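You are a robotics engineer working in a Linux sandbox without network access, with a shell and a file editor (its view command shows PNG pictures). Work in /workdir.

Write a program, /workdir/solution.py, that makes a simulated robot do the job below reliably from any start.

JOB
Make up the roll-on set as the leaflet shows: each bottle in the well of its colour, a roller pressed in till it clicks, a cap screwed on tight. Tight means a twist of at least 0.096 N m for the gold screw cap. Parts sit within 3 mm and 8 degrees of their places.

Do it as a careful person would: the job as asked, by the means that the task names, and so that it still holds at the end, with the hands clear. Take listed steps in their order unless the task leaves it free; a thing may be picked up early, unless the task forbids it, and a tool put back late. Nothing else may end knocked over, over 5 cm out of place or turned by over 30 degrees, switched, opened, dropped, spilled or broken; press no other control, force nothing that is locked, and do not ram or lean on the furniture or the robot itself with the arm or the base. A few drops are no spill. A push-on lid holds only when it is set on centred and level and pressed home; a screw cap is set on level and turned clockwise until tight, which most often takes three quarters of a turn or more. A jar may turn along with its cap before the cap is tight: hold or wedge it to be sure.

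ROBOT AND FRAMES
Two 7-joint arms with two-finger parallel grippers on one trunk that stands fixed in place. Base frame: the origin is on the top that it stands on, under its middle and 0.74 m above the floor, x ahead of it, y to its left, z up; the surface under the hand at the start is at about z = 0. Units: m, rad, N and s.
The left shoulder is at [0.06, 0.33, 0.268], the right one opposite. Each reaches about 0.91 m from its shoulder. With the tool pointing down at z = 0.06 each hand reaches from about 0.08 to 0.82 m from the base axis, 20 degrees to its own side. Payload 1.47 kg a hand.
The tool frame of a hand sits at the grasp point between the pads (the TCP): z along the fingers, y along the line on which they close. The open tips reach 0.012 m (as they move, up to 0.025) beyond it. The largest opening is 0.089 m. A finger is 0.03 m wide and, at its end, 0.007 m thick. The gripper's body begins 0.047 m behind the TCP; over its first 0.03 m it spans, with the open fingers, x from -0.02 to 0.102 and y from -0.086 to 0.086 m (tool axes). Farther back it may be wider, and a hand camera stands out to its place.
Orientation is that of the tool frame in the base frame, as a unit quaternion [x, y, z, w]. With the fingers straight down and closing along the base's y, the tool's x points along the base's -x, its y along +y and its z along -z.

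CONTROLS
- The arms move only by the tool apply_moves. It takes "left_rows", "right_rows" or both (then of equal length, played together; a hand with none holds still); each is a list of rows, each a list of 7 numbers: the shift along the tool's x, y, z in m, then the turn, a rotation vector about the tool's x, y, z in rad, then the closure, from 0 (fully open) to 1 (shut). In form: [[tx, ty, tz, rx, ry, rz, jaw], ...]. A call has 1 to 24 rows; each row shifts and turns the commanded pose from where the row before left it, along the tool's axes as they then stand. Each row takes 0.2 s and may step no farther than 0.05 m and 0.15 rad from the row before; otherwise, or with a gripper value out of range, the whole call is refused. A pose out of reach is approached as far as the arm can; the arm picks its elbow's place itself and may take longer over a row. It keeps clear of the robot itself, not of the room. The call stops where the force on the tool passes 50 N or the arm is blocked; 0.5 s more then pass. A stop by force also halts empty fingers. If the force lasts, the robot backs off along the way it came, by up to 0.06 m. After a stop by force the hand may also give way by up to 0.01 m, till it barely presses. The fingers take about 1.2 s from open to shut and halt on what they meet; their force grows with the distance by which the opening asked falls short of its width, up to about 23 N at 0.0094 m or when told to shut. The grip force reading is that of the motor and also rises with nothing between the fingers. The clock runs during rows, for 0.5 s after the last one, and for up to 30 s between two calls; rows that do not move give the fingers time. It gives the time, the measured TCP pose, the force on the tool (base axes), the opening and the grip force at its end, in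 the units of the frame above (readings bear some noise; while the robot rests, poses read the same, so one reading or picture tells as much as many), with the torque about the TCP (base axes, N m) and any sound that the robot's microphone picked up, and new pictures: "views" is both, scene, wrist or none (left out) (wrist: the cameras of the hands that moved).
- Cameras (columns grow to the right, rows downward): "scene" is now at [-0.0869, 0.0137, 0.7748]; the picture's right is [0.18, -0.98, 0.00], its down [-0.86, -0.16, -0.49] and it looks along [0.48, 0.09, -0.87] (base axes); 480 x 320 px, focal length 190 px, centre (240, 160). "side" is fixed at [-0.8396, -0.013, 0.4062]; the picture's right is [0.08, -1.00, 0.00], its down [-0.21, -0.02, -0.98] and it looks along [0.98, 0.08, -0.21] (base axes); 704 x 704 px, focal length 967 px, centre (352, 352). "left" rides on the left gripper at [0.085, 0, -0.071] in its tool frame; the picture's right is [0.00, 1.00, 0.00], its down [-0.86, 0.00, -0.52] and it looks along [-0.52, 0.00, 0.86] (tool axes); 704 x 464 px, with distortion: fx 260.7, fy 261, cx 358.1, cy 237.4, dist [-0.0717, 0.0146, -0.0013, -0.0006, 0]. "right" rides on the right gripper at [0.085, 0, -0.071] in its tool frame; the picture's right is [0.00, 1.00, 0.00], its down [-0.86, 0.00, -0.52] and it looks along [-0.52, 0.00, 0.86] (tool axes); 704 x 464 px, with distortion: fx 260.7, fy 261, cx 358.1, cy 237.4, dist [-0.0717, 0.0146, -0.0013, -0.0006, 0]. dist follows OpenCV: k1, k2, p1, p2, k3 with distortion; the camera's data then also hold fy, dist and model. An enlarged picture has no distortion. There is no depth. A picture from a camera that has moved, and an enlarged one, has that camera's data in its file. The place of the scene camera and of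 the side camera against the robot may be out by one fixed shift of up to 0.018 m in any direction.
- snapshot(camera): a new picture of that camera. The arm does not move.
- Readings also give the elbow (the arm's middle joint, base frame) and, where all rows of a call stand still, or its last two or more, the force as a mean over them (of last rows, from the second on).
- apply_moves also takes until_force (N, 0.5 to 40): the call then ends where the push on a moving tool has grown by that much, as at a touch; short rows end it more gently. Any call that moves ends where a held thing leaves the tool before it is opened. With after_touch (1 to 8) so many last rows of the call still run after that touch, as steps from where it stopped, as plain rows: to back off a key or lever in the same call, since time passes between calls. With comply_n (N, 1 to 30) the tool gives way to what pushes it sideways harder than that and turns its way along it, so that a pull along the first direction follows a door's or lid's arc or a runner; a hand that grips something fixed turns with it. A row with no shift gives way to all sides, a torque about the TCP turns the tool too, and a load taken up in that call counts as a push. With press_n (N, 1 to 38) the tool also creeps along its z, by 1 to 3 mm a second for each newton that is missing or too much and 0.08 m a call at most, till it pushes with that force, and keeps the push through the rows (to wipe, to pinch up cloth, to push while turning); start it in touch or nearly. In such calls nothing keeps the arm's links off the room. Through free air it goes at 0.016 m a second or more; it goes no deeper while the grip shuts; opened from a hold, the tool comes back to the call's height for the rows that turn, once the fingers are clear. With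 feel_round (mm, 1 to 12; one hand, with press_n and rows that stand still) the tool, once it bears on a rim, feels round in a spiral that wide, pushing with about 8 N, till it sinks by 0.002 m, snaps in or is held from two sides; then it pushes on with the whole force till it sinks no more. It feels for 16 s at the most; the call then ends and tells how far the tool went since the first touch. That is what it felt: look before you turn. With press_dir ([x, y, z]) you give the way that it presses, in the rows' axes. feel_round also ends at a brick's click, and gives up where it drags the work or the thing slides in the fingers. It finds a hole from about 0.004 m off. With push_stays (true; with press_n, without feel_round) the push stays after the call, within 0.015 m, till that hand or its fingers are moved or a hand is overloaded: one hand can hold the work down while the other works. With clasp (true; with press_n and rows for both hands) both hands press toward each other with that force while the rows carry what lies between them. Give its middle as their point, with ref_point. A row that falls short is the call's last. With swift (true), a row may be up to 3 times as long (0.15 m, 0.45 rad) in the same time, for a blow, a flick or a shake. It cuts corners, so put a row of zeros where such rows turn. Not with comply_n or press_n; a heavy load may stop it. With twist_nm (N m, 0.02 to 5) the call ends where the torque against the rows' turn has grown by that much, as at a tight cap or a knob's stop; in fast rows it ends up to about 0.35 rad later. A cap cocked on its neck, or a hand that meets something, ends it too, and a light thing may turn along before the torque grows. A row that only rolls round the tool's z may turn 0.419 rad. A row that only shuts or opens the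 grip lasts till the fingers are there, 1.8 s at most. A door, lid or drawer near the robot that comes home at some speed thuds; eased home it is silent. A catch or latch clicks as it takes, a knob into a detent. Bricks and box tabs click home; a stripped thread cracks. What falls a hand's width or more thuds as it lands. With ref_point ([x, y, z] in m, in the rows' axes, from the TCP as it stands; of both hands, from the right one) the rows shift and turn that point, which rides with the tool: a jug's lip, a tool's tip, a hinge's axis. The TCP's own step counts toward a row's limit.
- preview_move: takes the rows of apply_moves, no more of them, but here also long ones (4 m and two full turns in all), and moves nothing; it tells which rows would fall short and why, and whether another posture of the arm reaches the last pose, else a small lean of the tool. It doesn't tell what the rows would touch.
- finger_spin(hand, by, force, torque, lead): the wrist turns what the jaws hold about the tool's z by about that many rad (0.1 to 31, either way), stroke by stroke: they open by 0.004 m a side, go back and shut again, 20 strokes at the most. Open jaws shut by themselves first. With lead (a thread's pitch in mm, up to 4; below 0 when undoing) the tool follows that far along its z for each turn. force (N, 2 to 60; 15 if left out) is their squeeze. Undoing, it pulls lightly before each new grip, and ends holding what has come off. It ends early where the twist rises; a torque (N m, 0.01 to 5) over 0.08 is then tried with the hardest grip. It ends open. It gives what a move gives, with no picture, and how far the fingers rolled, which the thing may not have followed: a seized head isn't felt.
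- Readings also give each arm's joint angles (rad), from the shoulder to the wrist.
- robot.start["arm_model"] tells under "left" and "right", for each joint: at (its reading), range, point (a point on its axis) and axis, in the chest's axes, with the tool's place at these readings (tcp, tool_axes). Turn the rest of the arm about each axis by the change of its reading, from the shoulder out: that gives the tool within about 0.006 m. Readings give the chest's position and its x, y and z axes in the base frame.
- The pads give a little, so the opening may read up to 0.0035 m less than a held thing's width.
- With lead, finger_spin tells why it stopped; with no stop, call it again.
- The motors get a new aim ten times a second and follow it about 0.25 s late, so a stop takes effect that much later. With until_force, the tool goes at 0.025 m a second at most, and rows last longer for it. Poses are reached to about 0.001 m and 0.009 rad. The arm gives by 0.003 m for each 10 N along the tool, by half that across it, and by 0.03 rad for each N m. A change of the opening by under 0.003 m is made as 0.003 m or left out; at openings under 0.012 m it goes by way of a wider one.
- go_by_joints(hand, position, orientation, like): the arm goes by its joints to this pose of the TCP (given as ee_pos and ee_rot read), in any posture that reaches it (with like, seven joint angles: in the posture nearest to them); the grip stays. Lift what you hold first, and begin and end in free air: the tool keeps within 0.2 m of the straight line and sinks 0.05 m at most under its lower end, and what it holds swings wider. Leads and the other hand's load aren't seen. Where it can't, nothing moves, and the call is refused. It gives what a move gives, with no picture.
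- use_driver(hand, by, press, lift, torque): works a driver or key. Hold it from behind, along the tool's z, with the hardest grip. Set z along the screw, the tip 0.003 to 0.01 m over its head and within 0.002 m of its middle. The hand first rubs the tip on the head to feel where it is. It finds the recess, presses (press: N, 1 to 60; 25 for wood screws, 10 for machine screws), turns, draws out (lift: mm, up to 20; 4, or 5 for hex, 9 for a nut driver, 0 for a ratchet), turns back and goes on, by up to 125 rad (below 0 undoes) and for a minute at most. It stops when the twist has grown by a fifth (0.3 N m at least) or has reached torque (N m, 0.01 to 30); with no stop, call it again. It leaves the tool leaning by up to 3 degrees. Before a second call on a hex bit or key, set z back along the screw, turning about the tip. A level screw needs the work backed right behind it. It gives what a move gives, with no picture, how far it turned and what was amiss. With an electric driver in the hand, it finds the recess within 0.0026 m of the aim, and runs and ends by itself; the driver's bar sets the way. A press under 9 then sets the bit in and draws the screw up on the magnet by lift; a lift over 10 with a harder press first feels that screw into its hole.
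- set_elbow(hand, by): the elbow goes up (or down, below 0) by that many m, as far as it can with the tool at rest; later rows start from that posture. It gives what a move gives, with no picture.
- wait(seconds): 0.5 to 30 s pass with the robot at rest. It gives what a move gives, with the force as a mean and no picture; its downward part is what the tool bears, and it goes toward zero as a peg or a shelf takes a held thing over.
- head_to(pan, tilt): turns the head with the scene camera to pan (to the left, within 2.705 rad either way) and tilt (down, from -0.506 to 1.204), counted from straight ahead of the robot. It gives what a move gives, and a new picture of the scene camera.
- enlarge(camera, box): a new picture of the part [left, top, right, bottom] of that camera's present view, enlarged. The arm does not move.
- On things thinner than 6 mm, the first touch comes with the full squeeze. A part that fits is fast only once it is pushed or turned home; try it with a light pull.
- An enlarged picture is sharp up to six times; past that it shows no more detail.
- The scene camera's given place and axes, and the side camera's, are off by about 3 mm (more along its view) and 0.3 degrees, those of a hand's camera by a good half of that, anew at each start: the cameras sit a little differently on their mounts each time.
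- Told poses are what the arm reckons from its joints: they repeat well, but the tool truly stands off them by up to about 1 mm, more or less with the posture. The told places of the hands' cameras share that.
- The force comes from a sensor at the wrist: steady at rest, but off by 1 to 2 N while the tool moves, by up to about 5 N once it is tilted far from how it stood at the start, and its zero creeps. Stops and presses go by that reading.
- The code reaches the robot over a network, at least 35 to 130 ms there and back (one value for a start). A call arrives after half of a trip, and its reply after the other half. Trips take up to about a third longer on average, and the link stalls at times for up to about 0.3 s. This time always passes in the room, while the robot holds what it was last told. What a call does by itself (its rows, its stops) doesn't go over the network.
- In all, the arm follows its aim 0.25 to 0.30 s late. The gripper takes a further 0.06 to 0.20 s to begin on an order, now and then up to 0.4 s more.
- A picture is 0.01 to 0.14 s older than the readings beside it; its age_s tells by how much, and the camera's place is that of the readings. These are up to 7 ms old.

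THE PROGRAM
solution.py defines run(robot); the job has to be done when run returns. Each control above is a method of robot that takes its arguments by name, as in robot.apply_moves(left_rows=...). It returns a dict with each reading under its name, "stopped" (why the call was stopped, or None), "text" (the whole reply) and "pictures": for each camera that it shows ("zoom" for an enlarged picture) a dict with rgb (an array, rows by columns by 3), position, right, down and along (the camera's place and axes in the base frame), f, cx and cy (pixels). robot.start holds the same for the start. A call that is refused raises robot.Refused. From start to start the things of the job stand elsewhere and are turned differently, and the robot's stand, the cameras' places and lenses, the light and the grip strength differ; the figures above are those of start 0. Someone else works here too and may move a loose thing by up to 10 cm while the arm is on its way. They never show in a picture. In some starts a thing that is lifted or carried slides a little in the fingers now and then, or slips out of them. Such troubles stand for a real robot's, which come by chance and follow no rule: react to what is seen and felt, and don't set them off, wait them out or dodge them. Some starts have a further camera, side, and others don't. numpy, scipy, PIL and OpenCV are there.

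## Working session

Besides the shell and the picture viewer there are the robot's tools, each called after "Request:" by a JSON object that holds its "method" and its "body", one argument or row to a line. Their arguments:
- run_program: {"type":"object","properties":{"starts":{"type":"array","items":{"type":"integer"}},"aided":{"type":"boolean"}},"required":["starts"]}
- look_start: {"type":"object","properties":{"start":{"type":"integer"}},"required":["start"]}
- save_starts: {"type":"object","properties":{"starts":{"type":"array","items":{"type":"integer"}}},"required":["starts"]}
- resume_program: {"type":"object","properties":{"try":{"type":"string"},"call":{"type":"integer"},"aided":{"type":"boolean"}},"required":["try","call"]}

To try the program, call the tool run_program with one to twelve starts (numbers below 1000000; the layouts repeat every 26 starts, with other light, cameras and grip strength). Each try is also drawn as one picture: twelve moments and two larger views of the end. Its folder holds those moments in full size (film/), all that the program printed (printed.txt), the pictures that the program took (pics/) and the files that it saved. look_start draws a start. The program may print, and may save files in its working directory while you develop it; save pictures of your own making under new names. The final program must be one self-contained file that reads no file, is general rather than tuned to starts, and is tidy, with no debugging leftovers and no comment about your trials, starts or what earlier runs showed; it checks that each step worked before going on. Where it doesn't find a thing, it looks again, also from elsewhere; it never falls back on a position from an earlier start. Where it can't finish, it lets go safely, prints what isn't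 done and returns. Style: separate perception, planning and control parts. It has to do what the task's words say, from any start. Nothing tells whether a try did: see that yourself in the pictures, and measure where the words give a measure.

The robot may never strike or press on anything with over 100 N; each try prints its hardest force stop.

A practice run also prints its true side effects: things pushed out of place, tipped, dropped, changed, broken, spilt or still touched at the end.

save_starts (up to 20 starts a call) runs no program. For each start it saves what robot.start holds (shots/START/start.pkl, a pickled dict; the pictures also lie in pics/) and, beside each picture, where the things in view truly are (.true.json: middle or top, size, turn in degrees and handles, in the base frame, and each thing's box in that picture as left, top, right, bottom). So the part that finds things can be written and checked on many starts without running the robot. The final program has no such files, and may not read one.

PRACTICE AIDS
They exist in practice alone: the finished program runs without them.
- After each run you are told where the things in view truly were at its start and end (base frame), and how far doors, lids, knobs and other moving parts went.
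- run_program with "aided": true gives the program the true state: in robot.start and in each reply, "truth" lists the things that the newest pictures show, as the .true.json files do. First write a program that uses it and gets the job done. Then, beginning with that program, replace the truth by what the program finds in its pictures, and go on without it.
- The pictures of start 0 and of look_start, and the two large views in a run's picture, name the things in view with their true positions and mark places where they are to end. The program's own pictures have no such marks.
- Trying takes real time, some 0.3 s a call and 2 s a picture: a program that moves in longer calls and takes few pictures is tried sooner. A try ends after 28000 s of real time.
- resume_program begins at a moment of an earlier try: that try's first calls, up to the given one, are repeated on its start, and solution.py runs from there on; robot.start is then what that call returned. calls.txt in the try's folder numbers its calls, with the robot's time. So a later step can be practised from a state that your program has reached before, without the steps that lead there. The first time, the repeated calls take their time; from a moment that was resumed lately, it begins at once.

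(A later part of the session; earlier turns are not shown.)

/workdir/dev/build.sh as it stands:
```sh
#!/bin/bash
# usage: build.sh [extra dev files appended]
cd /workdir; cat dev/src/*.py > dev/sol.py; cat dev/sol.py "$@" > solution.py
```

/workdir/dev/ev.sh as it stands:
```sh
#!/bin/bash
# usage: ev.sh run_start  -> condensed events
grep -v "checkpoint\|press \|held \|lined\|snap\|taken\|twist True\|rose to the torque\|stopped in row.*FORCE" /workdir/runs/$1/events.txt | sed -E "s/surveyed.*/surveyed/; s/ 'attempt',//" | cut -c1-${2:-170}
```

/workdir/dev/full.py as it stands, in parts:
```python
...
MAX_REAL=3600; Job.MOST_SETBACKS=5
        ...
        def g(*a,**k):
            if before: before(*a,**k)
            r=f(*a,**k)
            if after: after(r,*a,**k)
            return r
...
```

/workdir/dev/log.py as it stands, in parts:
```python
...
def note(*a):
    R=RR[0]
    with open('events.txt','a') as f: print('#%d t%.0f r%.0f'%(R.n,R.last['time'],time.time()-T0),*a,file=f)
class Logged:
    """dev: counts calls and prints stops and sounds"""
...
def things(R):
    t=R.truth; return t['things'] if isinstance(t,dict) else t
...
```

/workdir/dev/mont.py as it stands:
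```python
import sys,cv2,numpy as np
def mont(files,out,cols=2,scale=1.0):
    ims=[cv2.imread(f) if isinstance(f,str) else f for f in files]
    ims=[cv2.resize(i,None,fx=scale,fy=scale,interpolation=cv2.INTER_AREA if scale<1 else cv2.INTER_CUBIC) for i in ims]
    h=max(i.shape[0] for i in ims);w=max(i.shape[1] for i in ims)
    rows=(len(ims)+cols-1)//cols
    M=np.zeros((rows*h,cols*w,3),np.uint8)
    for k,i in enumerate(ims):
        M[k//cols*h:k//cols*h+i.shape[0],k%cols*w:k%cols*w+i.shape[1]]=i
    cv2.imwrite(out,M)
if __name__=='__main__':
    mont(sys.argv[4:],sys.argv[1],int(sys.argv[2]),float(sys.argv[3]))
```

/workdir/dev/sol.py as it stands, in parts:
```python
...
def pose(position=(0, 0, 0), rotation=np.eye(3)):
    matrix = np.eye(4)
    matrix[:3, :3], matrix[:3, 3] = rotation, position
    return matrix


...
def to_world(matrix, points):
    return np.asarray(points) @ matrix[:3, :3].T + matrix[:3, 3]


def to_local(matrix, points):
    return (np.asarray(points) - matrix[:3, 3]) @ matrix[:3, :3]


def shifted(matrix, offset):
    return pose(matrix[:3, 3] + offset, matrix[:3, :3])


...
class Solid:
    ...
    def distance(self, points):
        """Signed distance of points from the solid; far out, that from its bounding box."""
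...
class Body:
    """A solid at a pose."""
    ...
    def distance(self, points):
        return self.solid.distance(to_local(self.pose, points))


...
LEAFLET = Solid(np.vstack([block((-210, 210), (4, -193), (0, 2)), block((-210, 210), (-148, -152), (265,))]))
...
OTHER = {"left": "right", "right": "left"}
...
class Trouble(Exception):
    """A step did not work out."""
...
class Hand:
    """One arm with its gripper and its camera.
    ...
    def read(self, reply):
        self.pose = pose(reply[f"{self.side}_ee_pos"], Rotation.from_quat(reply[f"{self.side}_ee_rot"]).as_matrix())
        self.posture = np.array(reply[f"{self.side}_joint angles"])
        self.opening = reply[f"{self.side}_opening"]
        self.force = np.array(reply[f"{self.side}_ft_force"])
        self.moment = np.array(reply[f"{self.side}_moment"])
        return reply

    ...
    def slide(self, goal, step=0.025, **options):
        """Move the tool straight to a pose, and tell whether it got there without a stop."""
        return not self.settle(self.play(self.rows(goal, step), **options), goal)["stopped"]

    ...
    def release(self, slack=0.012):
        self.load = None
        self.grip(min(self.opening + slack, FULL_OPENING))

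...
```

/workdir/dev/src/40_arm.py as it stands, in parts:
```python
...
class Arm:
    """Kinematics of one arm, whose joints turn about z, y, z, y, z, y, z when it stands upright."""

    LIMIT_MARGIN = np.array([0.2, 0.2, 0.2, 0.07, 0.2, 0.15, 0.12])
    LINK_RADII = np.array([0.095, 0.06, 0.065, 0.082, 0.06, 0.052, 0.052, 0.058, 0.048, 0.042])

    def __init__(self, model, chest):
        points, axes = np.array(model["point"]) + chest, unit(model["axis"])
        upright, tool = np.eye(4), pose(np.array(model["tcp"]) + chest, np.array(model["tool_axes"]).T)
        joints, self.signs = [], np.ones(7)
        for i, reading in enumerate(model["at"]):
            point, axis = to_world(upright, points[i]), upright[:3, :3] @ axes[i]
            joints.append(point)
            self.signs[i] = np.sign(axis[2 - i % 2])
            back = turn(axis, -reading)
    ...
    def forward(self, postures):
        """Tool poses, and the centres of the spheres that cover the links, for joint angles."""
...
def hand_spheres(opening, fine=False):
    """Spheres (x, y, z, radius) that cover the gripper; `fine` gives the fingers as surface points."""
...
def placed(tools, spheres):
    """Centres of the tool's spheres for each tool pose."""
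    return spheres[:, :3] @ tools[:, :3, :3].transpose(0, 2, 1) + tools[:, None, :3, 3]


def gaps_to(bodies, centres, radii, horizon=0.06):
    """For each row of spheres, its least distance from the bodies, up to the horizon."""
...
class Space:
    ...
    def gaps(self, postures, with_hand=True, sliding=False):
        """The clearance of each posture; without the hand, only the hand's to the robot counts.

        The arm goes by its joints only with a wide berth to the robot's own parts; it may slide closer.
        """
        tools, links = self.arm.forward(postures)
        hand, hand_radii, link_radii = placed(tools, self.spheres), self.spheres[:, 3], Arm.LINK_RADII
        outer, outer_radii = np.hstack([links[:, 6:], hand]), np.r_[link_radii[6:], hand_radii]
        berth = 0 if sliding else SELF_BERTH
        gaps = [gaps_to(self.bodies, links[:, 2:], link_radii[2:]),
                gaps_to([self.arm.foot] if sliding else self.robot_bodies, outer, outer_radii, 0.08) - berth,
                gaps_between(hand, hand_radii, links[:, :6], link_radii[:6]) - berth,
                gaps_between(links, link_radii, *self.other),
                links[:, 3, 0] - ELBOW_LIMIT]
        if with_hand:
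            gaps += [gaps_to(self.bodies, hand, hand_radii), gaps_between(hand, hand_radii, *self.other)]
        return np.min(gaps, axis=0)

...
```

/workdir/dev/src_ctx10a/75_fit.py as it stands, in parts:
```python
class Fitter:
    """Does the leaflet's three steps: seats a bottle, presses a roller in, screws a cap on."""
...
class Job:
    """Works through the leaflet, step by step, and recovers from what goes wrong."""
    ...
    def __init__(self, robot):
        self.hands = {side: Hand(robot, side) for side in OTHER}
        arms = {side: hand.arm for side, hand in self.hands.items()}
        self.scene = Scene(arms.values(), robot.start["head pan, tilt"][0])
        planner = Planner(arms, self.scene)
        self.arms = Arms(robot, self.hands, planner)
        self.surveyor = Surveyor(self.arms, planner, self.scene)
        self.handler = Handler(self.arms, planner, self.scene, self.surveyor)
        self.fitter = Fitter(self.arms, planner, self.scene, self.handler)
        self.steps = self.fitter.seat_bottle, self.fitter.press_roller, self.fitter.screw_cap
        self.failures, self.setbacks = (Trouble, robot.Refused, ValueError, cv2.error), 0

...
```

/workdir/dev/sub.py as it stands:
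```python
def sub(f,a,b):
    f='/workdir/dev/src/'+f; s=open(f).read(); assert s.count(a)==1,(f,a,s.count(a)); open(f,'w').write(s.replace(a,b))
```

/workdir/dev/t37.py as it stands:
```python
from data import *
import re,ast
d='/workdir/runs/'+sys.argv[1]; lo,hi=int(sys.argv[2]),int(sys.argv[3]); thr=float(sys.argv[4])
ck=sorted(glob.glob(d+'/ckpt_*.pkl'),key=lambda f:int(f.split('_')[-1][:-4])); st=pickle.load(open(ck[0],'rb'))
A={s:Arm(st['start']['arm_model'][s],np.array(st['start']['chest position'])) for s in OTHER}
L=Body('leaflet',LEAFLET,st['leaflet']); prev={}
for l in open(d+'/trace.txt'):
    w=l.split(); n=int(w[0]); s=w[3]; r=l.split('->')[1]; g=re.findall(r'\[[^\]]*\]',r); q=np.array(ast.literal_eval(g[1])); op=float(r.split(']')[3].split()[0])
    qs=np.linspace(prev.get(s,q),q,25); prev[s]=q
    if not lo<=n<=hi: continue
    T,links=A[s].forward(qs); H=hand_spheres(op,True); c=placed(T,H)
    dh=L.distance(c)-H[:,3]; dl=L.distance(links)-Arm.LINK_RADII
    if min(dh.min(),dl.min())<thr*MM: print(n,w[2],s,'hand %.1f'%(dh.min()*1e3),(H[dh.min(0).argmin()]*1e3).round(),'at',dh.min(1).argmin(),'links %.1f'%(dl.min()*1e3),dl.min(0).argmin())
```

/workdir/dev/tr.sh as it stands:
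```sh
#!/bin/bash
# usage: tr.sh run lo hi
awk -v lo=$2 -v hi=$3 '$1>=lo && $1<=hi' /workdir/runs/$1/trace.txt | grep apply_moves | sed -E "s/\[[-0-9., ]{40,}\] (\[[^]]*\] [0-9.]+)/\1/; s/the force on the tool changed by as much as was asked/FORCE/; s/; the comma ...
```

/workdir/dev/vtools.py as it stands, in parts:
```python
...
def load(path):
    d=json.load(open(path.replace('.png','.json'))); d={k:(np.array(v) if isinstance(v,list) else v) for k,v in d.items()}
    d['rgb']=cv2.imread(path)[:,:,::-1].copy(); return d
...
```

```bash
cd /workdir/dev; ./ev.sh 051_start89 200 | head -70; export OMP_NUM_THREADS=1 OPENBLAS_NUM_THREADS=1; python3 t37.py 051_start89 0 600 8
```

```text
#56 t21 r95 surveyed
#56 t21 r95 STEP seat_bottle red
#56 t21 r95  pick red bottle left fit [0.325 0.021 0.042] tilt 0 flat 1 cost 0.2 open 40 pitch 0 lean 0 back 0.08 
#75 t65 r150 STEP seat_bottle green
#75 t65 r150  pick green bottle left fit [ 0.189 -0.035  0.042] tilt 0 flat 1 cost 0.3 open 40 pitch 0 lean 0 back 0.08 
#94 t95 r198 STEP seat_bottle blue
#94 t95 r198  pick blue bottle left pass [0.19  0.168 0.014] tilt 90 flat 1 cost 1.8 open 40 pitch 90 lean 0 back 0.08 
#134 t158 r301 STEP seat_bottle purple
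#134 t158 r301  pick purple bottle right shift [0.522 0.161 0.033] tilt 59 flat 0 cost 5.9 open 40 pitch 60 lean 38 back 0.08 
#141 t169 r312   MISSED 0.04
#141 t169 r312 SETBACK the right hand missed the purple bottle ['attempt', 'seat_bottle', 'set_in', 'fetch', 'take_up']
#180 t195 r366 surveyed
#180 t195 r366 STEP seat_bottle purple
#180 t195 r367  pick purple bottle left pass [0.51  0.153 0.021] tilt 97 flat 0 cost 1.6 open 40 pitch 90 lean 7 back 0.08 
#220 t262 r462 STEP press_roller red
#220 t262 r462  pick pale roller left fit [0.445 0.297 0.024] tilt 0 flat 1 cost 0.4 open 26 pitch 0 lean 0 back 0.08 
#242 t298 r513 STEP press_roller green
#242 t298 r514  pick pale roller left pass [ 0.137 -0.103  0.018] tilt 100 flat 1 cost 1.6 open 27 pitch 90 lean 10 back 0.08 
#281 t355 r594 STEP press_roller blue
#281 t355 r595  pick pale roller left pass [0.354 0.238 0.018] tilt 100 flat 1 cost 1.8 open 27 pitch 90 lean 18 back 0.08 
#320 t417 r683 STEP press_roller purple
#320 t417 r683  pick pale roller right pass [0.42  0.09  0.009] tilt 100 flat 1 cost 2.9 open 22 pitch 90 lean 18 back 0.08 
#358 t474 r770 STEP screw_cap red
#358 t474 r770  pick gold cap left pass [0.57  0.344 0.022] tilt 90 flat 1 cost 1.3 open 38 pitch 90 lean 0 back 0.08 
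#393 t572 r926    spin 12.113 [-0.5 -0.1 -3.6]
#398 t577 r935 STEP screw_cap green
#398 t577 r935  pick gold cap left pass [0.657 0.461 0.013] tilt 90 flat 1 cost 1.4 open 38 pitch 90 lean 0 back 0.08 
#435 t685 r1097    spin 12.252 [-0.2  0.1 -5. ]
#440 t690 r1106 STEP screw_cap blue
#440 t690 r1110  pick gold cap right pass [ 0.104 -0.047  0.022] tilt 90 flat 1 cost 3.0 open 38 pitch 90 lean 15 back 0.08 
#440 t690 r1110   HEAD 1.15
#456 t725 r1148   refused go_by_joints it found no way there; nothing moved
#482 t812 r1291    spin 12.27 [ 0.5  0.5 -5.6]
#487 t818 r1301 STEP screw_cap purple
#487 t818 r1306  pick gold cap right shift [ 0.066 -0.117  0.018] tilt 69 flat 0 cost 4.8 open 38 pitch 60 lean 9 back 0.08 
#487 t818 r1306   HEAD 0.17
#496 t839 r1330  lay down gold cap
#523 t875 r1399 surveyed
#523 t875 r1399  pick gold cap left pass [0.261 0.271 0.013] tilt 90 flat 1 cost 2.4 open 38 pitch 90 lean 0 back 0.08 
#566 t993 r1596    spin 12.322 [-0.1  0.6 -6.4]
#572 t1003 r1612 END
139 apply_moves right hand 10.0 [-15. -28.  22.   0.] at 24 links 7.1 7
140 apply_moves right hand 10.0 [-15. -28.  22.   0.] at 0 links 7.1 7
325 apply_moves right hand -4.4 [  0.  53. -43.  11.] at 24 links 55.9 9
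326 apply_moves right hand -0.5 [  0.  49. -42.  11.] at 0 links 55.9 9
327 apply_moves right hand -0.5 [  0.  49. -42.  11.] at 0 links 55.9 9
```

View /workdir/runs/051_start89/film.png

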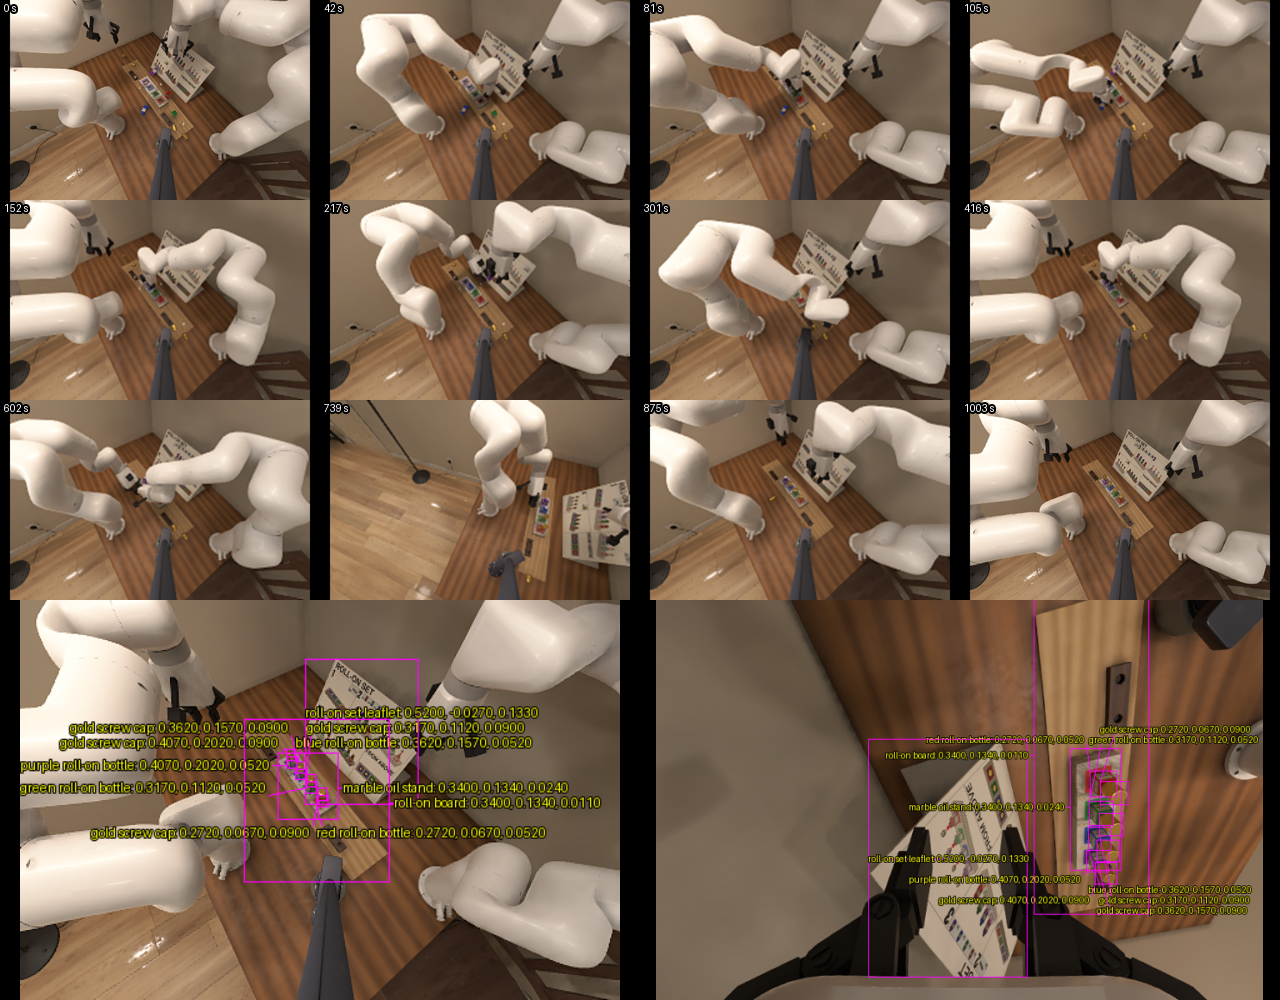

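```bash
cd /workdir/dev; ./tr.sh 051_start89 134 142; export OMP_NUM_THREADS=1 OPENBLAS_NUM_THREADS=1; python3 - <<'E'
from data import *
for n in (134,180):
    st=pickle.load(open(f'/workdir/runs/051_start89/ckpt_{n}.pkl','rb')); L=st['leaflet']
    print(n,L[:3,3], np.degrees(np.arctan2(L[1,0],L[0,0])), to_world(L,[[0,-0.0945,0.133],[0,-0.075,0.133]]))
st=pickle.load(open(f'/workdir/runs/051_start89/ckpt_134.pkl','rb'))
A={s:Arm(st['start']['arm_model'][s],np.array(st['start']['chest position'])) for s in OTHER}
import re,ast
L=Body('leaflet',LEAFLET,st['leaflet'])
for l in open('/workdir/runs/051_start89/trace.txt'):
    w=l.split(); n=int(w[0])
    if 135<=n<=141:
        r=l.split('->')[1]; g=re.findall(r'\[[^\]]*\]',r); q=np.array(ast.literal_eval(g[1]))
        T,links=A[w[3]].forward(q); print(n,((L.distance(links[0])-Arm.LINK_RADII)*1e3).round(), (to_local(L.pose,links[0][5:])*1e3).round().tolist())
E
ls /workdir/runs/051_start89/pics | sed -n 1,200p | awk -F_ '$1>=130 && $1<=145'; for r in 051_start{75,119,124,125,105,106,108,110,111,112,113} 047_start{98,99,93,89,81,91,76,77,94,78,83}; do echo == $r; python3 t37.py $r 0 2000 16 | awk '{ if ($(NF-1)<16) print }' | head -4; done
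```

```text
134 158.1 right {[0.0008, -0.0002, -0.06, 0.0, 0.0, 0.0, 3, 0.55]} -> [0.3615, 0.1568, 0.1377] [0.0, 0.1, 0.1] 0.04 
135 159.4 right {[0.0, 0.0, 0.0, 0.0, 0.0, 0.0, 1, 0.55]} -> [0.3615, 0.1568, 0.1373] [-0.1, 0.1, 0.0] 0.04 
138 165.1 right {[-0.0014, -0.0008, 0.0296, -0.0262, 0.0247, 0.0028, 2, 0.55]} -> [0.4953, 0.1266, 0.0884] [-0.3, -0.1, 0.6] 0.04 
139 167.1 right {[0.0, -0.0, 0.05, 0.0, 0.0, 0.0, 3, 0.55], 'until_force': 4} -> [0.5042, 0.1389, 0.0682] [-0.2, 0.4, 0.2] 0.04 stopped in row 2 (right hand): FORCE
140 167.9 right {[0.0, 0.0, 0.0, 0.0, 0.0, 0.0, 1, 0.55]} -> [0.5035, 0.1395, 0.0686] [-0.2, 0.3, 0.4] 0.04 
141 169.3 right {[0.0008, 0.0006, -0.0554, -0.0034, -0.0005, 0.0004, 3, 0.55]} -> [0.4843, 0.1108, 0.1114] [-0.2, 0.0, 0.5] 0.04 
134 [0.4403 0.044  0.    ] 47.543157334336804 [[ 0.5101 -0.0198  0.133 ]
 [ 0.4957 -0.0066  0.133 ]]
180 [0.4509 0.0361 0.    ] 47.26541609249087 [[ 0.5204 -0.028   0.133 ]
 [ 0.506  -0.0148  0.133 ]]
135 [228. 238. 221. 216. 212. 179. 145. 110. 125. 232.] [[-178.0, 98.0, 476.0], [-111.0, 111.0, 430.0], [-44.0, 123.0, 384.0], [23.0, 136.0, 376.0], [31.0, 137.0, 320.0]]
136 [228. 238. 221. 212. 151. 104.  72.  35.  88.  81.] [[-212.0, -47.0, 402.0], [-167.0, -43.0, 333.0], [-122.0, -40.0, 264.0], [-71.0, -9.0, 297.0], [-31.0, -1.0, 257.0]]
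138 [228. 226. 199. 181. 122.  85.  53.  16.  70.  64.] [[-190.0, -54.0, 376.0], [-148.0, -50.0, 306.0], [-105.0, -45.0, 235.0], [-54.0, -15.0, 271.0], [-14.0, -5.0, 231.0]]
139 [228. 217. 182. 157. 103.  77.  45.   7.  61.  55.] [[-173.0, -52.0, 357.0], [-131.0, -48.0, 286.0], [-90.0, -44.0, 215.0], [-39.0, -14.0, 250.0], [1.0, -4.0, 210.0]]
140 [228. 217. 182. 158. 103.  79.  47.   8.  62.  57.] [[-173.0, -50.0, 357.0], [-132.0, -46.0, 286.0], [-90.0, -43.0, 215.0], [-39.0, -12.0, 250.0], [1.0, -2.0, 211.0]]
141 [228. 238. 220. 209. 146.  91.  61.  26.  79.  74.] [[-213.0, -58.0, 396.0], [-169.0, -53.0, 327.0], [-124.0, -48.0, 258.0], [-73.0, -17.0, 293.0], [-33.0, -8.0, 254.0]]
== 051_start75
== 051_start119
== 051_start124
== 051_start125
== 051_start105
== 051_start106
== 051_start108
== 051_start110
== 051_start111
== 051_start112
== 051_start113
== 047_start98
== 047_start99
== 047_start93
== 047_start89
== 047_start81
== 047_start91
== 047_start76
== 047_start77
== 047_start94
== 047_start78
== 047_start83
```

```bash
cd /workdir; grep -n "^13[5-9] " runs/051_start89/trace.txt | cut -c1-330; cat > dev/e17.py <<'E'


def run(robot):
    st=pickle.load(open('/workdir/runs/051_start89/ckpt_134.pkl','rb'))
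    class Shim:
        start=st['start']; Refused=robot.Refused
        def __getattr__(self,n): return getattr(robot,n)
    R=Logged(Shim()); H={s:Hand(R,s) for s in OTHER}
    for h in H.values(): h.read(robot.start)
    h=H['right']; h.asked_opening=0.04; h.aim=h.pose
    L=Body('leaflet',LEAFLET,st['leaflet'])
    def leaf(tag):
        rep=R.snapshot(camera='scene'); t=[t for t in things(R) if 'leaflet' in t['name']]; b=[t for t in things(R) if 'purple roll' in t['name']]
        T,links=h.arm.forward(h.posture); S=hand_spheres(h.opening,True); dh=L.distance(placed(T,S)[0])-S[:,3]
        print(tag,'leaflet',t and (t[0]['centre'],t[0]['yaw']),'bottle',b and (b[0]['centre'],b[0]['tilt']),'links',((L.distance(links[0])-Arm.LINK_RADII)*1e3).round()[5:],'hand %.0f'%(dh.min()*1e3),(S[dh.argmin()]*1e3).round(),h.force,h.posture)
    leaf('start')
    for i in range(14):
        h.slide(h.aim@pose((0,0,0.005)),until_force=4); leaf(i)
        if i in (4,8): R.enlarge(camera='scene',box=[200,40,380,160]); R.snapshot(camera='left')
E
dev/build.sh dev/log.py dev/e17.py
```

```text
76:135 159.4 apply_moves right {'right_rows': [0.0, 0.0, 0.0, 0.0, 0.0, 0.0, 1, 0.55]} -> [0.3615, 0.1568, 0.1373] [1.037, 0.433, -0.019, 1.733, -0.007, 0.981, 1.801] [-0.1, 0.1, 0.0] 0.04 
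77:136 164.0 go_by_joints right {'position': [0.484, 0.112, 0.112], 'like': [0.356, 0.445, 0.356, 2.174, -0.57, -0.096, -1.542]} -> [0.4838, 0.1122, 0.1122] [0.34, 0.45, 0.356, 2.159, -0.693, -0.091, -1.433] [-0.3, 0.3, 0.5] 0.04 
78:138 165.1 apply_moves right {'right_rows': [-0.0014, -0.0008, 0.0296, -0.0262, 0.0247, 0.0028, 2, 0.55]} -> [0.4953, 0.1266, 0.0884] [0.368, 0.562, 0.326, 2.08, -0.702, -0.136, -1.449] [-0.3, -0.1, 0.6] 0.04 
79:139 167.1 apply_moves right {'right_rows': [0.0, -0.0, 0.05, 0.0, 0.0, 0.0, 3, 0.55], 'until_force': 4} -> [0.5042, 0.1389, 0.0682] [0.436, 0.639, 0.264, 2.009, -0.695, -0.152, -1.445] [-0.2, 0.4, 0.2] 0.04 stopped in row 2 (right hand): the force on the tool changed by as much as was asked; the commanded pose now lies on the
```

Request:
{"method": "resume_program", "body": {
  "try": "051_start89",
  "call": 136,
  "aided": true
}}

```text
start 89: the program ran to its end; ended at 177 s after 33 calls; force stops 0; side effects: oils purple is still touched; oils leaflet is still touched; picture: runs/052_start89/film.png
truly, at the start (base frame, m): purple roll-on bottle middle [0.523, 0.161, 0.033], turned 72.0 degrees; blue roll-on bottle middle [0.19, 0.166, 0.014], turned 76.0 degrees; green roll-on bottle middle [0.19, -0.035, 0.042], turned 128.0 degrees; red roll-on bottle middle [0.325, 0.021, 0.042], turned -19.0 degrees; roller ball insert middle [0.445, 0.297, 0.024], turned -135.0 degrees; roller ball insert middle [0.354, 0.238, 0.017], turned 63.0 degrees; roller ball insert middle [0.42, 0.09, 0.008], turned 166.0 degrees; roller ball insert middle [0.139, -0.104, 0.017], turned 120.0 degrees; gold screw cap middle [0.657, 0.462, 0.013], turned 64.0 degrees; gold screw cap middle [0.57, 0.344, 0.022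], turned 82.0 degrees; gold screw cap middle [0.066, -0.118, 0.018], turned -135.0 degrees; gold screw cap middle [0.105, -0.048, 0.022], turned -157.0 degrees; roll-on set leaflet middle [0.51, -0.018, 0.133], turned -132.0 degrees; marble oil stand middle [0.339, 0.134, 0.024], turned -135.0 degrees; roll-on board middle [0.339, 0.134, 0.011], turned -135.0 degrees
truly, at the end (base frame, m): purple roll-on bottle middle [0.522, 0.158, 0.032], turned 73.0 degrees; blue roll-on bottle middle [0.363, 0.157, 0.052], turned 135.0 degrees; green roll-on bottle middle [0.317, 0.111, 0.052], turned -135.0 degrees; red roll-on bottle middle [0.271, 0.066, 0.052], turned 45.0 degrees; roller ball insert middle [0.445, 0.297, 0.024], turned -135.0 degrees; roller ball insert middle [0.354, 0.238, 0.017], turned 63.0 degrees; roller ball insert middle [0.42, 0.09, 0.008], turned 166.0 degrees; roller ball insert middle [0.139, -0.104, 0.017], turned 120.0 degrees; gold screw cap middle [0.657, 0.462, 0.013], turned 64.0 degrees; gold screw cap middle [0.57, 0.344, 0.022], turned 82.0 degrees; gold screw cap middle [0.066, -0.118, 0.018], turned -135.0 degrees; gold screw cap middle [0.105, -0.048, 0.022], turned -158.0 degrees; roll-on set leaflet middle [0.513, -0.02, 0.133], turned -132.0 degrees; marble oil stand middle [0.339, 0.134, 0.024], turned -135.0 degrees; roll-on board middle [0.339, 0.134, 0.011], turned -135.0 degrees
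] [ 0.386  0.48   0.312  2.133 -0.695 -0.103 -1.424]
2 leaflet ([0.51, -0.018, 0.133], -132.0) bottle ([0.523, 0.161, 0.033], 60) links [100.  68.  29.  83.  76.] hand 24 [-15. -28.  22.   0.] [-0.4  0.4  0.4] [ 0.405  0.497  0.293  2.117 -0.695 -0.106 -1.421]
3 leaflet ([0.51, -0.018, 0.133], -132.0) bottle ([0.523, 0.161, 0.033], 60) links [100.  67.  28.  82.  75.] hand 23 [-15. -28.  22.   0.] [-0.5  0.3  0.3] [ 0.421  0.51   0.279  2.105 -0.695 -0.11  -1.419]
4 leaflet ([0.51, -0.018, 0.133], -132.0) bottle ([0.523, 0.161, 0.033], 60) links [98. 65. 26. 80. 73.] hand 21 [-15. -28.  22.   0.] [-0.3  0.4  0.4] [ 0.438  0.525  0.262  2.093 -0.695 -0.117 -1.415]
5 leaflet ([0.51, -0.018, 0.133], -132.0) bottle ([0.523, 0.161, 0.033], 60) links [97. 63. 24. 79. 71.] hand 19 [-15. -28.  22.   0.] [-0.6  0.3  0.4] [ 0.452  0.539  0.248  2.079 -0.695 -0.12  -1.414]
6 leaflet ([0.51, -0.018, 0.133], -132.0) bottle ([0.523, 0.161, 0.033], 60) links [95. 62. 22. 77. 69.] hand 17 [-15. -28.  22.   0.] [-0.4  0.2  0.5] [ 0.471  0.557  0.23   2.065 -0.693 -0.126 -1.412]
7 leaflet ([0.51, -0.018, 0.133], -132.0) bottle ([0.523, 0.161, 0.033], 60) links [95. 61. 21. 76. 68.] hand 16 [-15. -28.  22.   0.] [-0.3  0.   0.3] [ 0.485  0.571  0.218  2.051 -0.691 -0.129 -1.41 ]
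8 leaflet ([0.51, -0.018, 0.133], -132.0) bottle ([0.523, 0.161, 0.033], 60) links [94. 60. 20. 74. 67.] hand 15 [-15. -28.  22.   0.] [-0.2  0.2  0.6] [ 0.496  0.586  0.209  2.037 -0.689 -0.131 -1.408]
9 leaflet ([0.51, -0.018, 0.133], -132.0) bottle ([0.523, 0.161, 0.033], 60) links [92. 57. 17. 72. 64.] hand 12 [-15. -28.  22.   0.] [-0.3 -0.1  0.7] [ 0.508  0.604  0.197  2.021 -0.688 -0.134 -1.408]
10 leaflet ([0.51, -0.018, 0.133], -132.0) bottle ([0.523, 0.161, 0.033], 60) links [91. 57. 17. 72. 64.] hand 13 [-15. -28.  22.   0.] [-0.7  0.   0.4] [ 0.517  0.618  0.192  2.007 -0.688 -0.136 -1.408]
11 leaflet ([0.51, -0.018, 0.133], -132.0) bottle ([0.523, 0.161, 0.033], 61) links [89. 55. 14. 69. 62.] hand 10 [-15. -28.  22.   0.] [-0.3  0.1  0.3] [ 0.529  0.635  0.18   1.993 -0.686 -0.141 -1.407]
12 leaflet ([0.512, -0.02, 0.133], -132.0) bottle ([0.523, 0.16, 0.032], 63) links [88. 53. 12. 67. 60.] hand 8 [-15. -28.  22.   0.] [-0.4  0.3  0.4] [ 0.538  0.651  0.171  1.977 -0.682 -0.143 -1.407]
13 leaflet ([0.513, -0.02, 0.133], -132.0) bottle ([0.522, 0.158, 0.032], 64) links [87. 52. 11. 66. 59.] hand 7 [-15. -28.  22.   0.] [-0.7  0.2  0. ] [ 0.546  0.665  0.166  1.963 -0.681 -0.145 -1.405]
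```

```bash
cd /workdir/dev; export OMP_NUM_THREADS=1 OPENBLAS_NUM_THREADS=1; ./build.sh; cat t24.py; python3 t24.py > /tmp/t24_before.txt 2>&1; python3 - <<'E'
from sub import sub
sub('40_arm.py','''    LINK_RADII = np.array([0.095, 0.06, 0.065, 0.082, 0.06, 0.052, 0.052, 0.058, 0.048, 0.042])
''','''    LINK_RADII = np.array([0.095, 0.06, 0.065, 0.082, 0.06, 0.052, 0.052, 0.058, 0.048, 0.042])
    CORNER_RADII = LINK_RADII + 0.017 * (np.arange(10) == 7)  # the wrist's motor housing juts out at its ends
''')
sub('40_arm.py','''        gaps = [gaps_to(self.bodies, links[:, 2:], link_radii[2:]),''','''        gaps = [gaps_to(self.bodies, links[:, 2:], Arm.CORNER_RADII[2:]),''')
E
./build.sh; python3 t24.py > /tmp/t24_after.txt 2>&1; diff /tmp/t24_before.txt /tmp/t24_after.txt | cut -c1-260 | head -80
```

```text
from data import *
import time,multiprocessing
W=pickle.load(open('worlds.pkl','rb'))
def world(n):
    w=W[n]; st=pickle.load(open(f'/workdir/shots/{n}/start.pkl','rb'))
    arms={s:Arm(st['arm_model'][s],np.array(st['chest position'])) for s in OTHER}
    sc=Scene(arms.values(),w['pan']); sc.board,sc.wells=w['board'],w['wells']; sc.leaflet=Body('leaflet',LEAFLET,w['leaflet'])
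    sc.loose=[Part(*p) for p in w['parts']]
    return sc,Planner(arms,sc)
def one(n):
    sc,P=world(n); out=[]; parks={s:list(P.parks(s)) for s in OTHER}; post={s:parks[s][0] for s in OTHER}; line='%2d parks %s '%(n,[len(p) for p in parks.values()]); tm=0
    for col in list(OIL_COLOURS)+['pale']*4+['gold']*4:
        parts=[p for p in sc.loose if p.colour==col]
        if not parts: continue
        t0=time.time(); pk=P.pick_at_any_pan(parts,post,()); tm=max(tm,time.time()-t0)
        if pk is None: out.append('   NONE %s %s'%(col,[(p.centre.round(3).tolist(),round(angle_between(p.axis,Z)/DEG)) for p in parts])); sc.loose.remove(parts[0]); continue
        g=pk; pitch=angle_between(g.hold[:3,2],-Z)/DEG; load=Part(col,inverse(g.hold))
        line+=' %s%s%.1f'%(pk.side[0],{PUSH:'U'}.get(g.use,g.use[0].upper())+('+' if pk.back>HOVER else '')+('h' if pk.pan!=sc.pan else ''),pk.cost)
        if (g.use==SHIFT and pk.cost>5.3) or g.use!=SHIFT and pk.cost>4: out.append('   z%.0f e%.0f %s %s at %s tilt %.0f pitch %.0f lean %.0f width %.0f open %.0f cost %.1f x%+.0f %s'%(to_world(pk.tool,fingers(0).corners)[:,2].min()*1e3,abs(pk.tool[:3,0]@unit(pk.shove)),g.use,col,pk.part.centre.round(3),angle_between(pk.part.axis,Z)/DEG,pitch,angle_between(pk.tool[:3,2],-Z)/DEG,g.width*1e3,pk.opening*1e3,pk.cost,load.axis[0],pk.shove.round(3)[:2] if pk.use in (PUSH,ROLL) else ''))
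        if g.use==PASS and 0:
            t0=time.time(); m=next(P.meetings_for(pk.side,load,{**post,pk.side:pk.posture}),None); m=m and m[1:]; tm=max(tm,time.time()-t0)
            if m is None: out.append('   NO MEETING %s %s pitch %.0f x %+.1f'%(col,pk.side,pitch,load.axis[0]))
            elif len(sys.argv)>1: out.append('   meet %s %s %s %s'%(pk.side,P.arms[pk.side].tool(m[0])[:3,3].round(2),m[0].round(1),m[1].round(1)))
        sc.loose.remove(pk.part)
        if col in OIL_COLOURS: sc.stacks[col]=1
    return [line+' t%.1f'%tm]+out
if __name__=='__main__':
    for out in multiprocessing.Pool(2).imap(one,[int(a) for a in sys.argv[1:]] or range(26)): print('\n'.join(out))
1c1
<  0 parks [7, 2]  rP1.7 rF0.3 lF0.4 rP1.5 lP1.7 lP1.9 lS5.6 lU8.4 lP1.3 lP1.4 lP1.5 rP+2.2 t9.9
---
>  0 parks [7, 2]  rP1.7 rF0.3 lF0.4 rP1.5 lP1.7 lP1.9 lS5.6 lU8.4 lP1.3 lP1.4 lP1.5 rP+2.2 t11.9
4c4
<  1 parks [7, 2]  rF0.2 rF0.2 lF0.3 lF0.3 lP1.4 rS4.7 rS5.7 lU8.0 lP1.4 lP1.8 rP3.5 rS5.6 t4.1
---
>  1 parks [7, 2]  rF0.2 rF0.2 lF0.3 lF0.3 lP1.4 rS4.7 rS5.7 lU8.0 lP1.4 lP1.8 rP3.5 rS5.6 t5.1
8c8
<  2 parks [7, 2]  rF0.4 lPh2.0 lF0.3 rF0.3 lP1.5 lP1.7 lP1.7 lS5.3 rP1.4 lP1.8 rP3.4 rS5.4 t2.6
---
>  2 parks [7, 2]  rF0.4 lPh2.0 lF0.3 rF0.3 lP1.5 lP1.7 lP1.7 lS5.3 rP1.4 lP1.8 rP3.4 rS5.4 t3.7
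11c11
<  3 parks [7, 2]  rF0.2 rF0.4 lP2.0 rP1.7 rP2.5 rP3.0 rS4.6 lR8.5 lP1.2 lP1.6 lP3.1 lSh5.0 t3.5
---
>  3 parks [7, 2]  rF0.2 rF0.4 lP2.0 rP1.7 rP2.5 rP3.0 rS4.6 lR8.5 lP1.2 lP1.6 lP3.1 lSh5.0 t4.7
13,14c13,14
<  4 parks [7, 2]  rF0.2 rF0.2 lP1.4 lF0.3 rP1.3 lP1.6 lP2.4 rP3.1 lP1.7 lP1.9 lP2.3 lP2.4 t1.0
<  5 parks [7, 4]  rP1.3 lPh2.7 lF0.3 lP1.3 lP2.0 lP3.6 lS5.5 rU7.2 lP1.2 lP1.4 lP1.7 rP3.6 t7.6
---
>  4 parks [7, 2]  rF0.2 rF0.2 lP1.4 lF0.3 rP1.3 lP1.6 lP2.4 rP3.1 lP1.7 lP1.9 lP2.3 lP2.4 t1.4
>  5 parks [7, 4]  rP1.3 lPh2.7 lF0.3 lP1.3 lP2.0 lP3.6 lS5.5 rU7.2 lP1.2 lP1.4 lP1.7 rP3.6 t8.1
17c17
<  6 parks [7, 2]  lP1.3 rF0.4 lP1.3 rP1.5 lF0.4 lP1.4 lP2.7 rP4.5 lF0.4 lP1.3 lP1.5 rFh1.1 t3.3
---
>  6 parks [7, 2]  lP1.3 rF0.4 lP1.3 rP1.5 lF0.4 lP1.4 lP2.7 rP4.5 lF0.4 lP1.3 lP1.5 rFh1.1 t3.1
19c19
<  7 parks [7, 2]  rF0.2 lP+h3.1 lP1.8 rP1.4 lP1.4 lP1.5 lP1.7 rP2.0 lP1.4 lP1.4 lP1.4 rP+2.3 t0.6
---
>  7 parks [7, 2]  rF0.2 lP+h3.1 lP1.8 rP1.4 lP1.4 lP1.5 lP1.7 rP2.0 lP1.4 lP1.4 lP1.4 rP+2.3 t0.5
21c21
<  9 parks [7, 2]  rF0.3 rP3.8 lS5.1 lP1.3 rP1.4 lP1.6 rP2.6 lS5.2 lP1.6 lP2.6 rS4.5 rSh5.5 t5.2
---
>  9 parks [7, 2]  rF0.3 rP3.8 lS5.1 lP1.3 rP1.4 lP1.6 rP2.6 lS5.2 lP1.6 lP2.6 rS4.5 rSh5.5 t3.7
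24c24
< 11 parks [7, 2]  lF0.3 rF0.2 rP1.8 rS6.1 lF0.4 lP1.6 lP1.8 lU10.0 lP1.3 lP1.4 rP+h3.1 lS5.0 t7.9
---
> 11 parks [7, 2]  lF0.3 rF0.2 rP1.8 rS6.1 lF0.4 lP1.6 lP1.8 lU10.0 lP1.3 lP1.4 rP+h3.1 lS5.2 t7.5
27c27
< 12 parks [7, 4]  rF0.3 lP1.7 lP2.0 rP1.3 lP1.5 lP1.9 lP2.5 rU7.6 lP1.3 lP1.5 rP3.7 rSh4.8 t4.5
---
> 12 parks [7, 4]  rF0.3 lP1.7 lP2.0 rP1.3 lP1.5 lP1.9 lP2.5 rU7.6 lP1.3 lP1.5 rP3.7 rSh4.8 t4.0
29c29
< 13 parks [7, 2]  lP2.0 rF0.3 lP1.5 lF0.2 rP1.8 lP1.9 lP3.6 rR8.5 rP1.3 rP2.4 lP2.5 lP3.3 t12.2
---
> 13 parks [7, 2]  lP2.0 rF0.3 lP1.5 lF0.2 rP1.8 lP1.9 lP3.6 rR8.5 rP1.3 rP2.4 lP2.5 lP3.3 t9.3
31c31
< 14 parks [7, 2]  lP1.6 rF0.2 lF0.3 lF0.3 rP1.5 rP2.0 rP4.1 lS4.5 lP1.3 lP2.2 rP3.6 lS4.9 t3.3
---
> 14 parks [7, 2]  lP1.6 rF0.2 lF0.3 lF0.3 rP1.5 rP2.0 rP4.1 lS4.5 lP1.3 lP2.2 rP3.6 lS4.9 t3.2
33c33
< 15 parks [7, 4]  rS4.3 lPh2.5 lP1.7 rS4.4 lP1.9 lP1.9 rP2.9 lU10.8 lP1.2 lP1.9 rP2.2 rS6.5 t8.6
---
> 15 parks [7, 4]  rS4.3 lPh2.5 lP1.7 rS4.4 lP1.9 lP1.9 rP2.9 lU10.8 lP1.2 lP1.9 rP2.2 rS6.5 t7.9
36c36
< 16 parks [7, 2]  lP1.7 lF0.5 lP1.7 rP1.6 rP1.3 rP1.3 lP1.4 lP3.0 lP1.4 lP2.0 lP2.5 lSh6.1 t2.0
---
> 16 parks [7, 2]  lP1.7 lF0.5 lP1.7 rP1.6 rP1.3 rP1.3 lP1.4 lP3.0 lP1.4 lP2.0 lP2.5 lSh6.1 t2.2
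38c38
< 17 parks [7, 2]  rF0.2 lP2.4 lP2.0 lF1.0 lP1.5 lP1.7 lP2.9 rP3.7 lP1.6 lP2.1 lP2.9 lPh2.7 t1.0
---
> 17 parks [7, 2]  rF0.2 lP2.4 lP2.0 lF1.0 lP1.5 lP1.7 lP2.9 rP3.7 lP1.6 lP2.1 lP2.9 lPh2.7 t0.8
40,41c40,41
< 19 parks [7, 4]  rF0.3 rF0.3 lP1.8 lP1.3 lP1.3 lP1.6 lP2.0 rS5.3 lP1.3 rP1.6 lP1.8 lS4.4 t1.8
< 20 parks [7, 4]  lS6.4 lS+5.4 lF0.2 rF0.3 rF0.5 lP1.3 lP1.4 lUh7.3 lP1.2 rP1.7 rP3.7 rU9.2 t10.7
---
> 19 parks [7, 4]  rF0.3 rF0.3 lP1.8 lP1.3 lP1.3 lP1.6 lP2.0 rS5.3 lP1.3 rP1.6 lP1.8 lS4.4 t1.5
> 20 parks [7, 4]  lS6.4 lS+5.4 lF0.2 rF0.3 rF0.5 lP1.3 lP1.4 lUh7.3 lP1.2 rP1.7 rP3.7 rU9.2 t9.3
46c46
< 21 parks [7, 2]  rF0.2 lPh1.9 lF0.3 rP2.0 lP1.6 lP1.9 lU9.3 rR10.2 lP1.5 lP1.5 lF+2.2 lP2.6 t10.4
---
> 21 parks [7, 2]  rF0.2 lPh1.9 lF0.3 rP2.0 lP1.6 lP1.9 lU9.3 rR10.2 lP1.5 lP1.5 lF+2.2 lP2.6 t8.4
49,51c49,51
< 22 parks [7, 2]  rP1.9 rP2.0 lP1.8 rP1.8 rP1.4 lP1.9 lS4.8 lS4.8 lP1.7 lP1.9 lP3.3 lS4.6 t2.6
< 23 parks [7, 2]  rP1.7 rP2.5 lP1.7 lF0.3 lP1.4 lP1.8 lP1.8 lP1.7 rP1.9 lP2.0 lPh3.1 t2.0
< 24 parks [7, 2]  rP1.6 rP+4.8 lP1.7 rF0.5 lP1.3 rP1.9 lP2.1 lP1.3 lP1.3 lP1.8 rP2.4 t2.2
---
> 22 parks [7, 2]  rP1.9 rP2.0 lP1.8 rP1.8 rP1.4 lP1.9 lS4.8 lS4.8 lP1.7 lP1.9 lP3.4 lS4.6 t1.7
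> 23 parks [7, 2]  rP1.7 rP2.5 lP1.7 lF0.3 lP1.4 lP1.8 lP1.8 lP1.7 rP1.9 lP2.0 lPh3.1 t1.3
> 24 parks [7, 2]  rP1.6 rP+4.8 lP1.7 rF0.5 lP1.3 rP1.9 lP2.1 lP1.3 lP1.3 lP1.8 rP2.4 t1.8
```

```bash
cd /workdir; grep -h "SETBACK" runs/0[3-5]*/events.txt | sed -E 's/^#[0-9]+ t[0-9]+ r[0-9]+ //; s/(left|right) (hand|arm)/X \2/; s/(red|green|blue|purple) bottle/bottle/' | sort | uniq -c | sort -rn | cut -c1-220 | head -50
cd dev; python3 - <<'E'
from sub import sub
sub('75_fit.py','(Trouble, robot.Refused, ValueError, cv2.error), 0','(Trouble, robot.Refused, ValueError, LookupError, cv2.error), 0')
E
cat > inject.py <<'E'


# dev: exercise the recovery paths by letting go of a part at chosen moments
Job.MOST_SETBACKS=12; MAX_REAL=5000
_feel,_twist,_run=Fitter.feel_in,Hand.twist,run
COUNT={}; MODE=[0]
def feel_in(self,hand,goal,rim,entered):
    kind=hand.load.kind.name; COUNT[kind]=COUNT.get(kind,0)+1
    if COUNT[kind]==2:
        if MODE[0]==0: _feel(self,hand,goal,rim,entered)
        elif MODE[0]==1: hand.slide(shifted(goal,(rim+0.004)*Z))
        elif MODE[0]==2: hand.slide(shifted(goal,(rim+0.03)*Z))
        note('INJECTED drop',kind,MODE[0]); hand.release(); hand.asked_opening=0; raise Trouble('injected drop')
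    return _feel(self,hand,goal,rim,entered)
def twist(self,torque):
    r=_twist(self,torque)
    if MODE[0]==3 and COUNT['cap']==1: note('INJECTED loose cap'); return False
    return r
Fitter.feel_in,Hand.twist=feel_in,twist
def run(robot):
    import os
    MODE[0]=int(os.getcwd().split('start')[-1])%4 if 'start' in os.getcwd() else int(abs(robot.start['left_ee_pos'][0])*1e4)%4
    if MODE[0]==3: COUNT.update(bottle=5,roller=5)
    print('mode',MODE[0]); _run(robot)
E
sed -i 's/    if COUNT\[kind\]==2:/    if COUNT[kind]==2 and MODE[0]<3:/' inject.py; cd ..; dev/build.sh dev/log.py dev/full.py dev/inject.py; python3 -c "import solution"
```

```text
     27 SETBACK there is no clear way for the X arm ['attempt', 'screw_cap', 'fetch', 'take_up', 'bring', 'travel']
     18 SETBACK no gold cap was found ['attempt', 'screw_cap', 'fetch', 'loose']
     13 SETBACK the cap on the bottle did not get tight ['attempt', 'screw_cap']
      9 SETBACK the X hand missed the pale roller ['attempt', 'press_roller', 'set_in', 'fetch', 'take_up']
      9 SETBACK the X hand missed the bottle ['attempt', 'seat_bottle', 'set_in', 'fetch', 'take_up']
      7 SETBACK the pale roller is not seen in the X hand ['attempt', 'press_roller', 'fetch', 'pass_on']
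      7 SETBACK the gold cap did not go into its place ['attempt', 'screw_cap', 'feel_in']
      7 SETBACK the X hand missed the gold cap ['attempt', 'screw_cap', 'set_in', 'fetch', 'take_up']
      6 SETBACK there is no room to lay the pale roller down ['attempt', 'lay_down']
      4 SETBACK the bottle left the X hand ['attempt', 'seat_bottle', 'set_in', 'fetch', 'take_up', 'retreat', 'slide', 'settle']
      4 SETBACK the X arm was stopped: stopped (right hand): the arm was blocked (forearm on something outside); the commanded pose is now the measured one ['attempt', 'screw_cap', 'fetch', 'take_up', 'bring', 'travel', 
      4 SETBACK no pale roller could be taken up ['attempt', 'press_roller', 'set_in', 'fetch']
      3 SETBACK there is no clear way for the X arm ['attempt', 'press_roller', 'fetch', 'take_up', 'bring', 'travel']
      3 SETBACK there is no clear way for the X arm ['attempt', 'lay_down', 'bring', 'travel']
      3 SETBACK the gold cap left the X hand ['attempt', 'screw_cap', 'set_in', 'fetch', 'take_up', 'retreat', 'slide', 'settle']
      3 SETBACK the X arm was stopped: stopped (right hand): the arm was blocked (forearm on something outside); the commanded pose is now the measured one ['attempt', 'lay_down', 'bring', 'park', 'travel', '<genexpr>', 
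      2 SETBACK the gold cap left the X hand ['attempt', 'screw_cap', 'set_in', 'fetch', 'pass_on', 'meet', 'bring', 'travel', 'go', 'settle']
      2 SETBACK no gold cap could be taken up ['attempt', 'screw_cap', 'set_in', 'fetch']
      2 SETBACK no gold cap could be taken up ['attempt', 'screw_cap', 'fetch']
      1 SETBACK there is no room to take up the bottle ['attempt', 'seat_bottle', 'set_in', 'fetch', 'choose']
      1 SETBACK there is no room to lay the gold cap down ['attempt', 'lay_down']
      1 SETBACK the roller did not click into the bottle ['attempt', 'press_roller']
      1 SETBACK the pale roller left the X hand ['attempt', 'press_roller', 'set_in', 'line_up', 'bring', 'travel', '<genexpr>', 'go', 'settle']
      1 SETBACK the pale roller left the X hand ['attempt', 'press_roller', 'set_in', 'fetch', 'take_up', 'retreat', 'slide', 'settle']
      1 SETBACK the pale roller left the X hand ['attempt', 'press_roller', 'set_in', 'fetch', 'pass_on', 'meet', 'bring', 'travel', 'go', 'settle']
      1 SETBACK the pale roller left the X hand ['attempt', 'press_roller', 'set_in', 'fetch', 'pass_on', 'meet', 'bring', 'travel', '<genexpr>', 'go', 'settle']
      1 SETBACK the pale roller left the X hand ['attempt', 'press_roller', 'fetch', 'take_up', 'bring', 'travel', 'go', 'settle']
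      1 SETBACK the pale roller left the X hand ['attempt', 'press_roller', 'fetch', 'pass_on', 'meet', 'travel', 'go', 'settle']
      1 SETBACK the gold cap left the X hand ['attempt', 'screw_cap', 'set_in', 'fetch', 'pass_on', 'meet', 'bring', 'travel', 'go', 'go', 'settle']
      1 SETBACK the gold cap left the X hand ['attempt', 'screw_cap', 'set_in', 'fetch', 'pass_on', 'meet', 'bring', 'travel', '<genexpr>', 'go', 'settle']
      1 SETBACK the gold cap left the X hand ['attempt', 'screw_cap', 'set_in', 'fetch', 'empty_hands', 'lay_down', 'slide', 'settle']
      1 SETBACK the gold cap left the X hand ['attempt', 'screw_cap', 'set_in', 'fetch', 'empty_hands', 'lay_down', 'bring', 'travel', 'go', 'settle']
      1 SETBACK the gold cap left the X hand ['attempt', 'screw_cap', 'fetch', 'take_up', 'slide', 'settle']
      1 SETBACK the gold cap left the X hand ['attempt', 'screw_cap', 'fetch', 'pass_on', 'meet', 'bring', 'travel', '<genexpr>', 'go', 'settle']
      1 SETBACK the bottle left the X hand ['attempt', 'seat_bottle', 'set_in', 'fetch', 'pass_on', 'meet', 'bring', 'travel', '<genexpr>', 'go', 'settle']
      1 SETBACK the bottle did not go into its place ['attempt', 'seat_bottle', 'set_in', 'feel_in']
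      1 SETBACK the X hand did not get the bottle ['attempt', 'seat_bottle', 'set_in', 'fetch', 'pass_on']
      1 SETBACK the X arm was stopped: stopped (right hand): the arm was blocked; the commanded pose is now the measured one ['attempt', 'second_survey', 'survey', 'visit', 'bring', 'travel', '<genexpr>', 'go', 'go']
      1 SETBACK the X arm was stopped: stopped (right hand): the arm was blocked (forearm on something outside); the commanded pose is now the measured one ['attempt', 'screw_cap', 'fetch', 'take_up', 'bring', 'travel', 
      1 SETBACK the X arm was stopped: stopped (right hand): the arm was blocked (forearm on something outside); the commanded pose is now the measured one ['attempt', 'screw_cap', 'fetch', 'loose', 'survey', 'visit', 'b
      1 SETBACK the X arm was stopped: stopped (right hand): the arm was blocked (forearm on something outside); the commanded pose is now the measured one ['attempt', 'lay_down', 'bring', 'travel', 'go']
      1 SETBACK the X arm was stopped: stopped (right hand): the arm was blocked (forearm on something outside); the commanded pose is now the measured one ['attempt', 'lay_down', 'bring', 'travel', '<genexpr>', 'go', 'g
      1 SETBACK no bottle could be taken up ['attempt', 'seat_bottle', 'set_in', 'fetch']
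```

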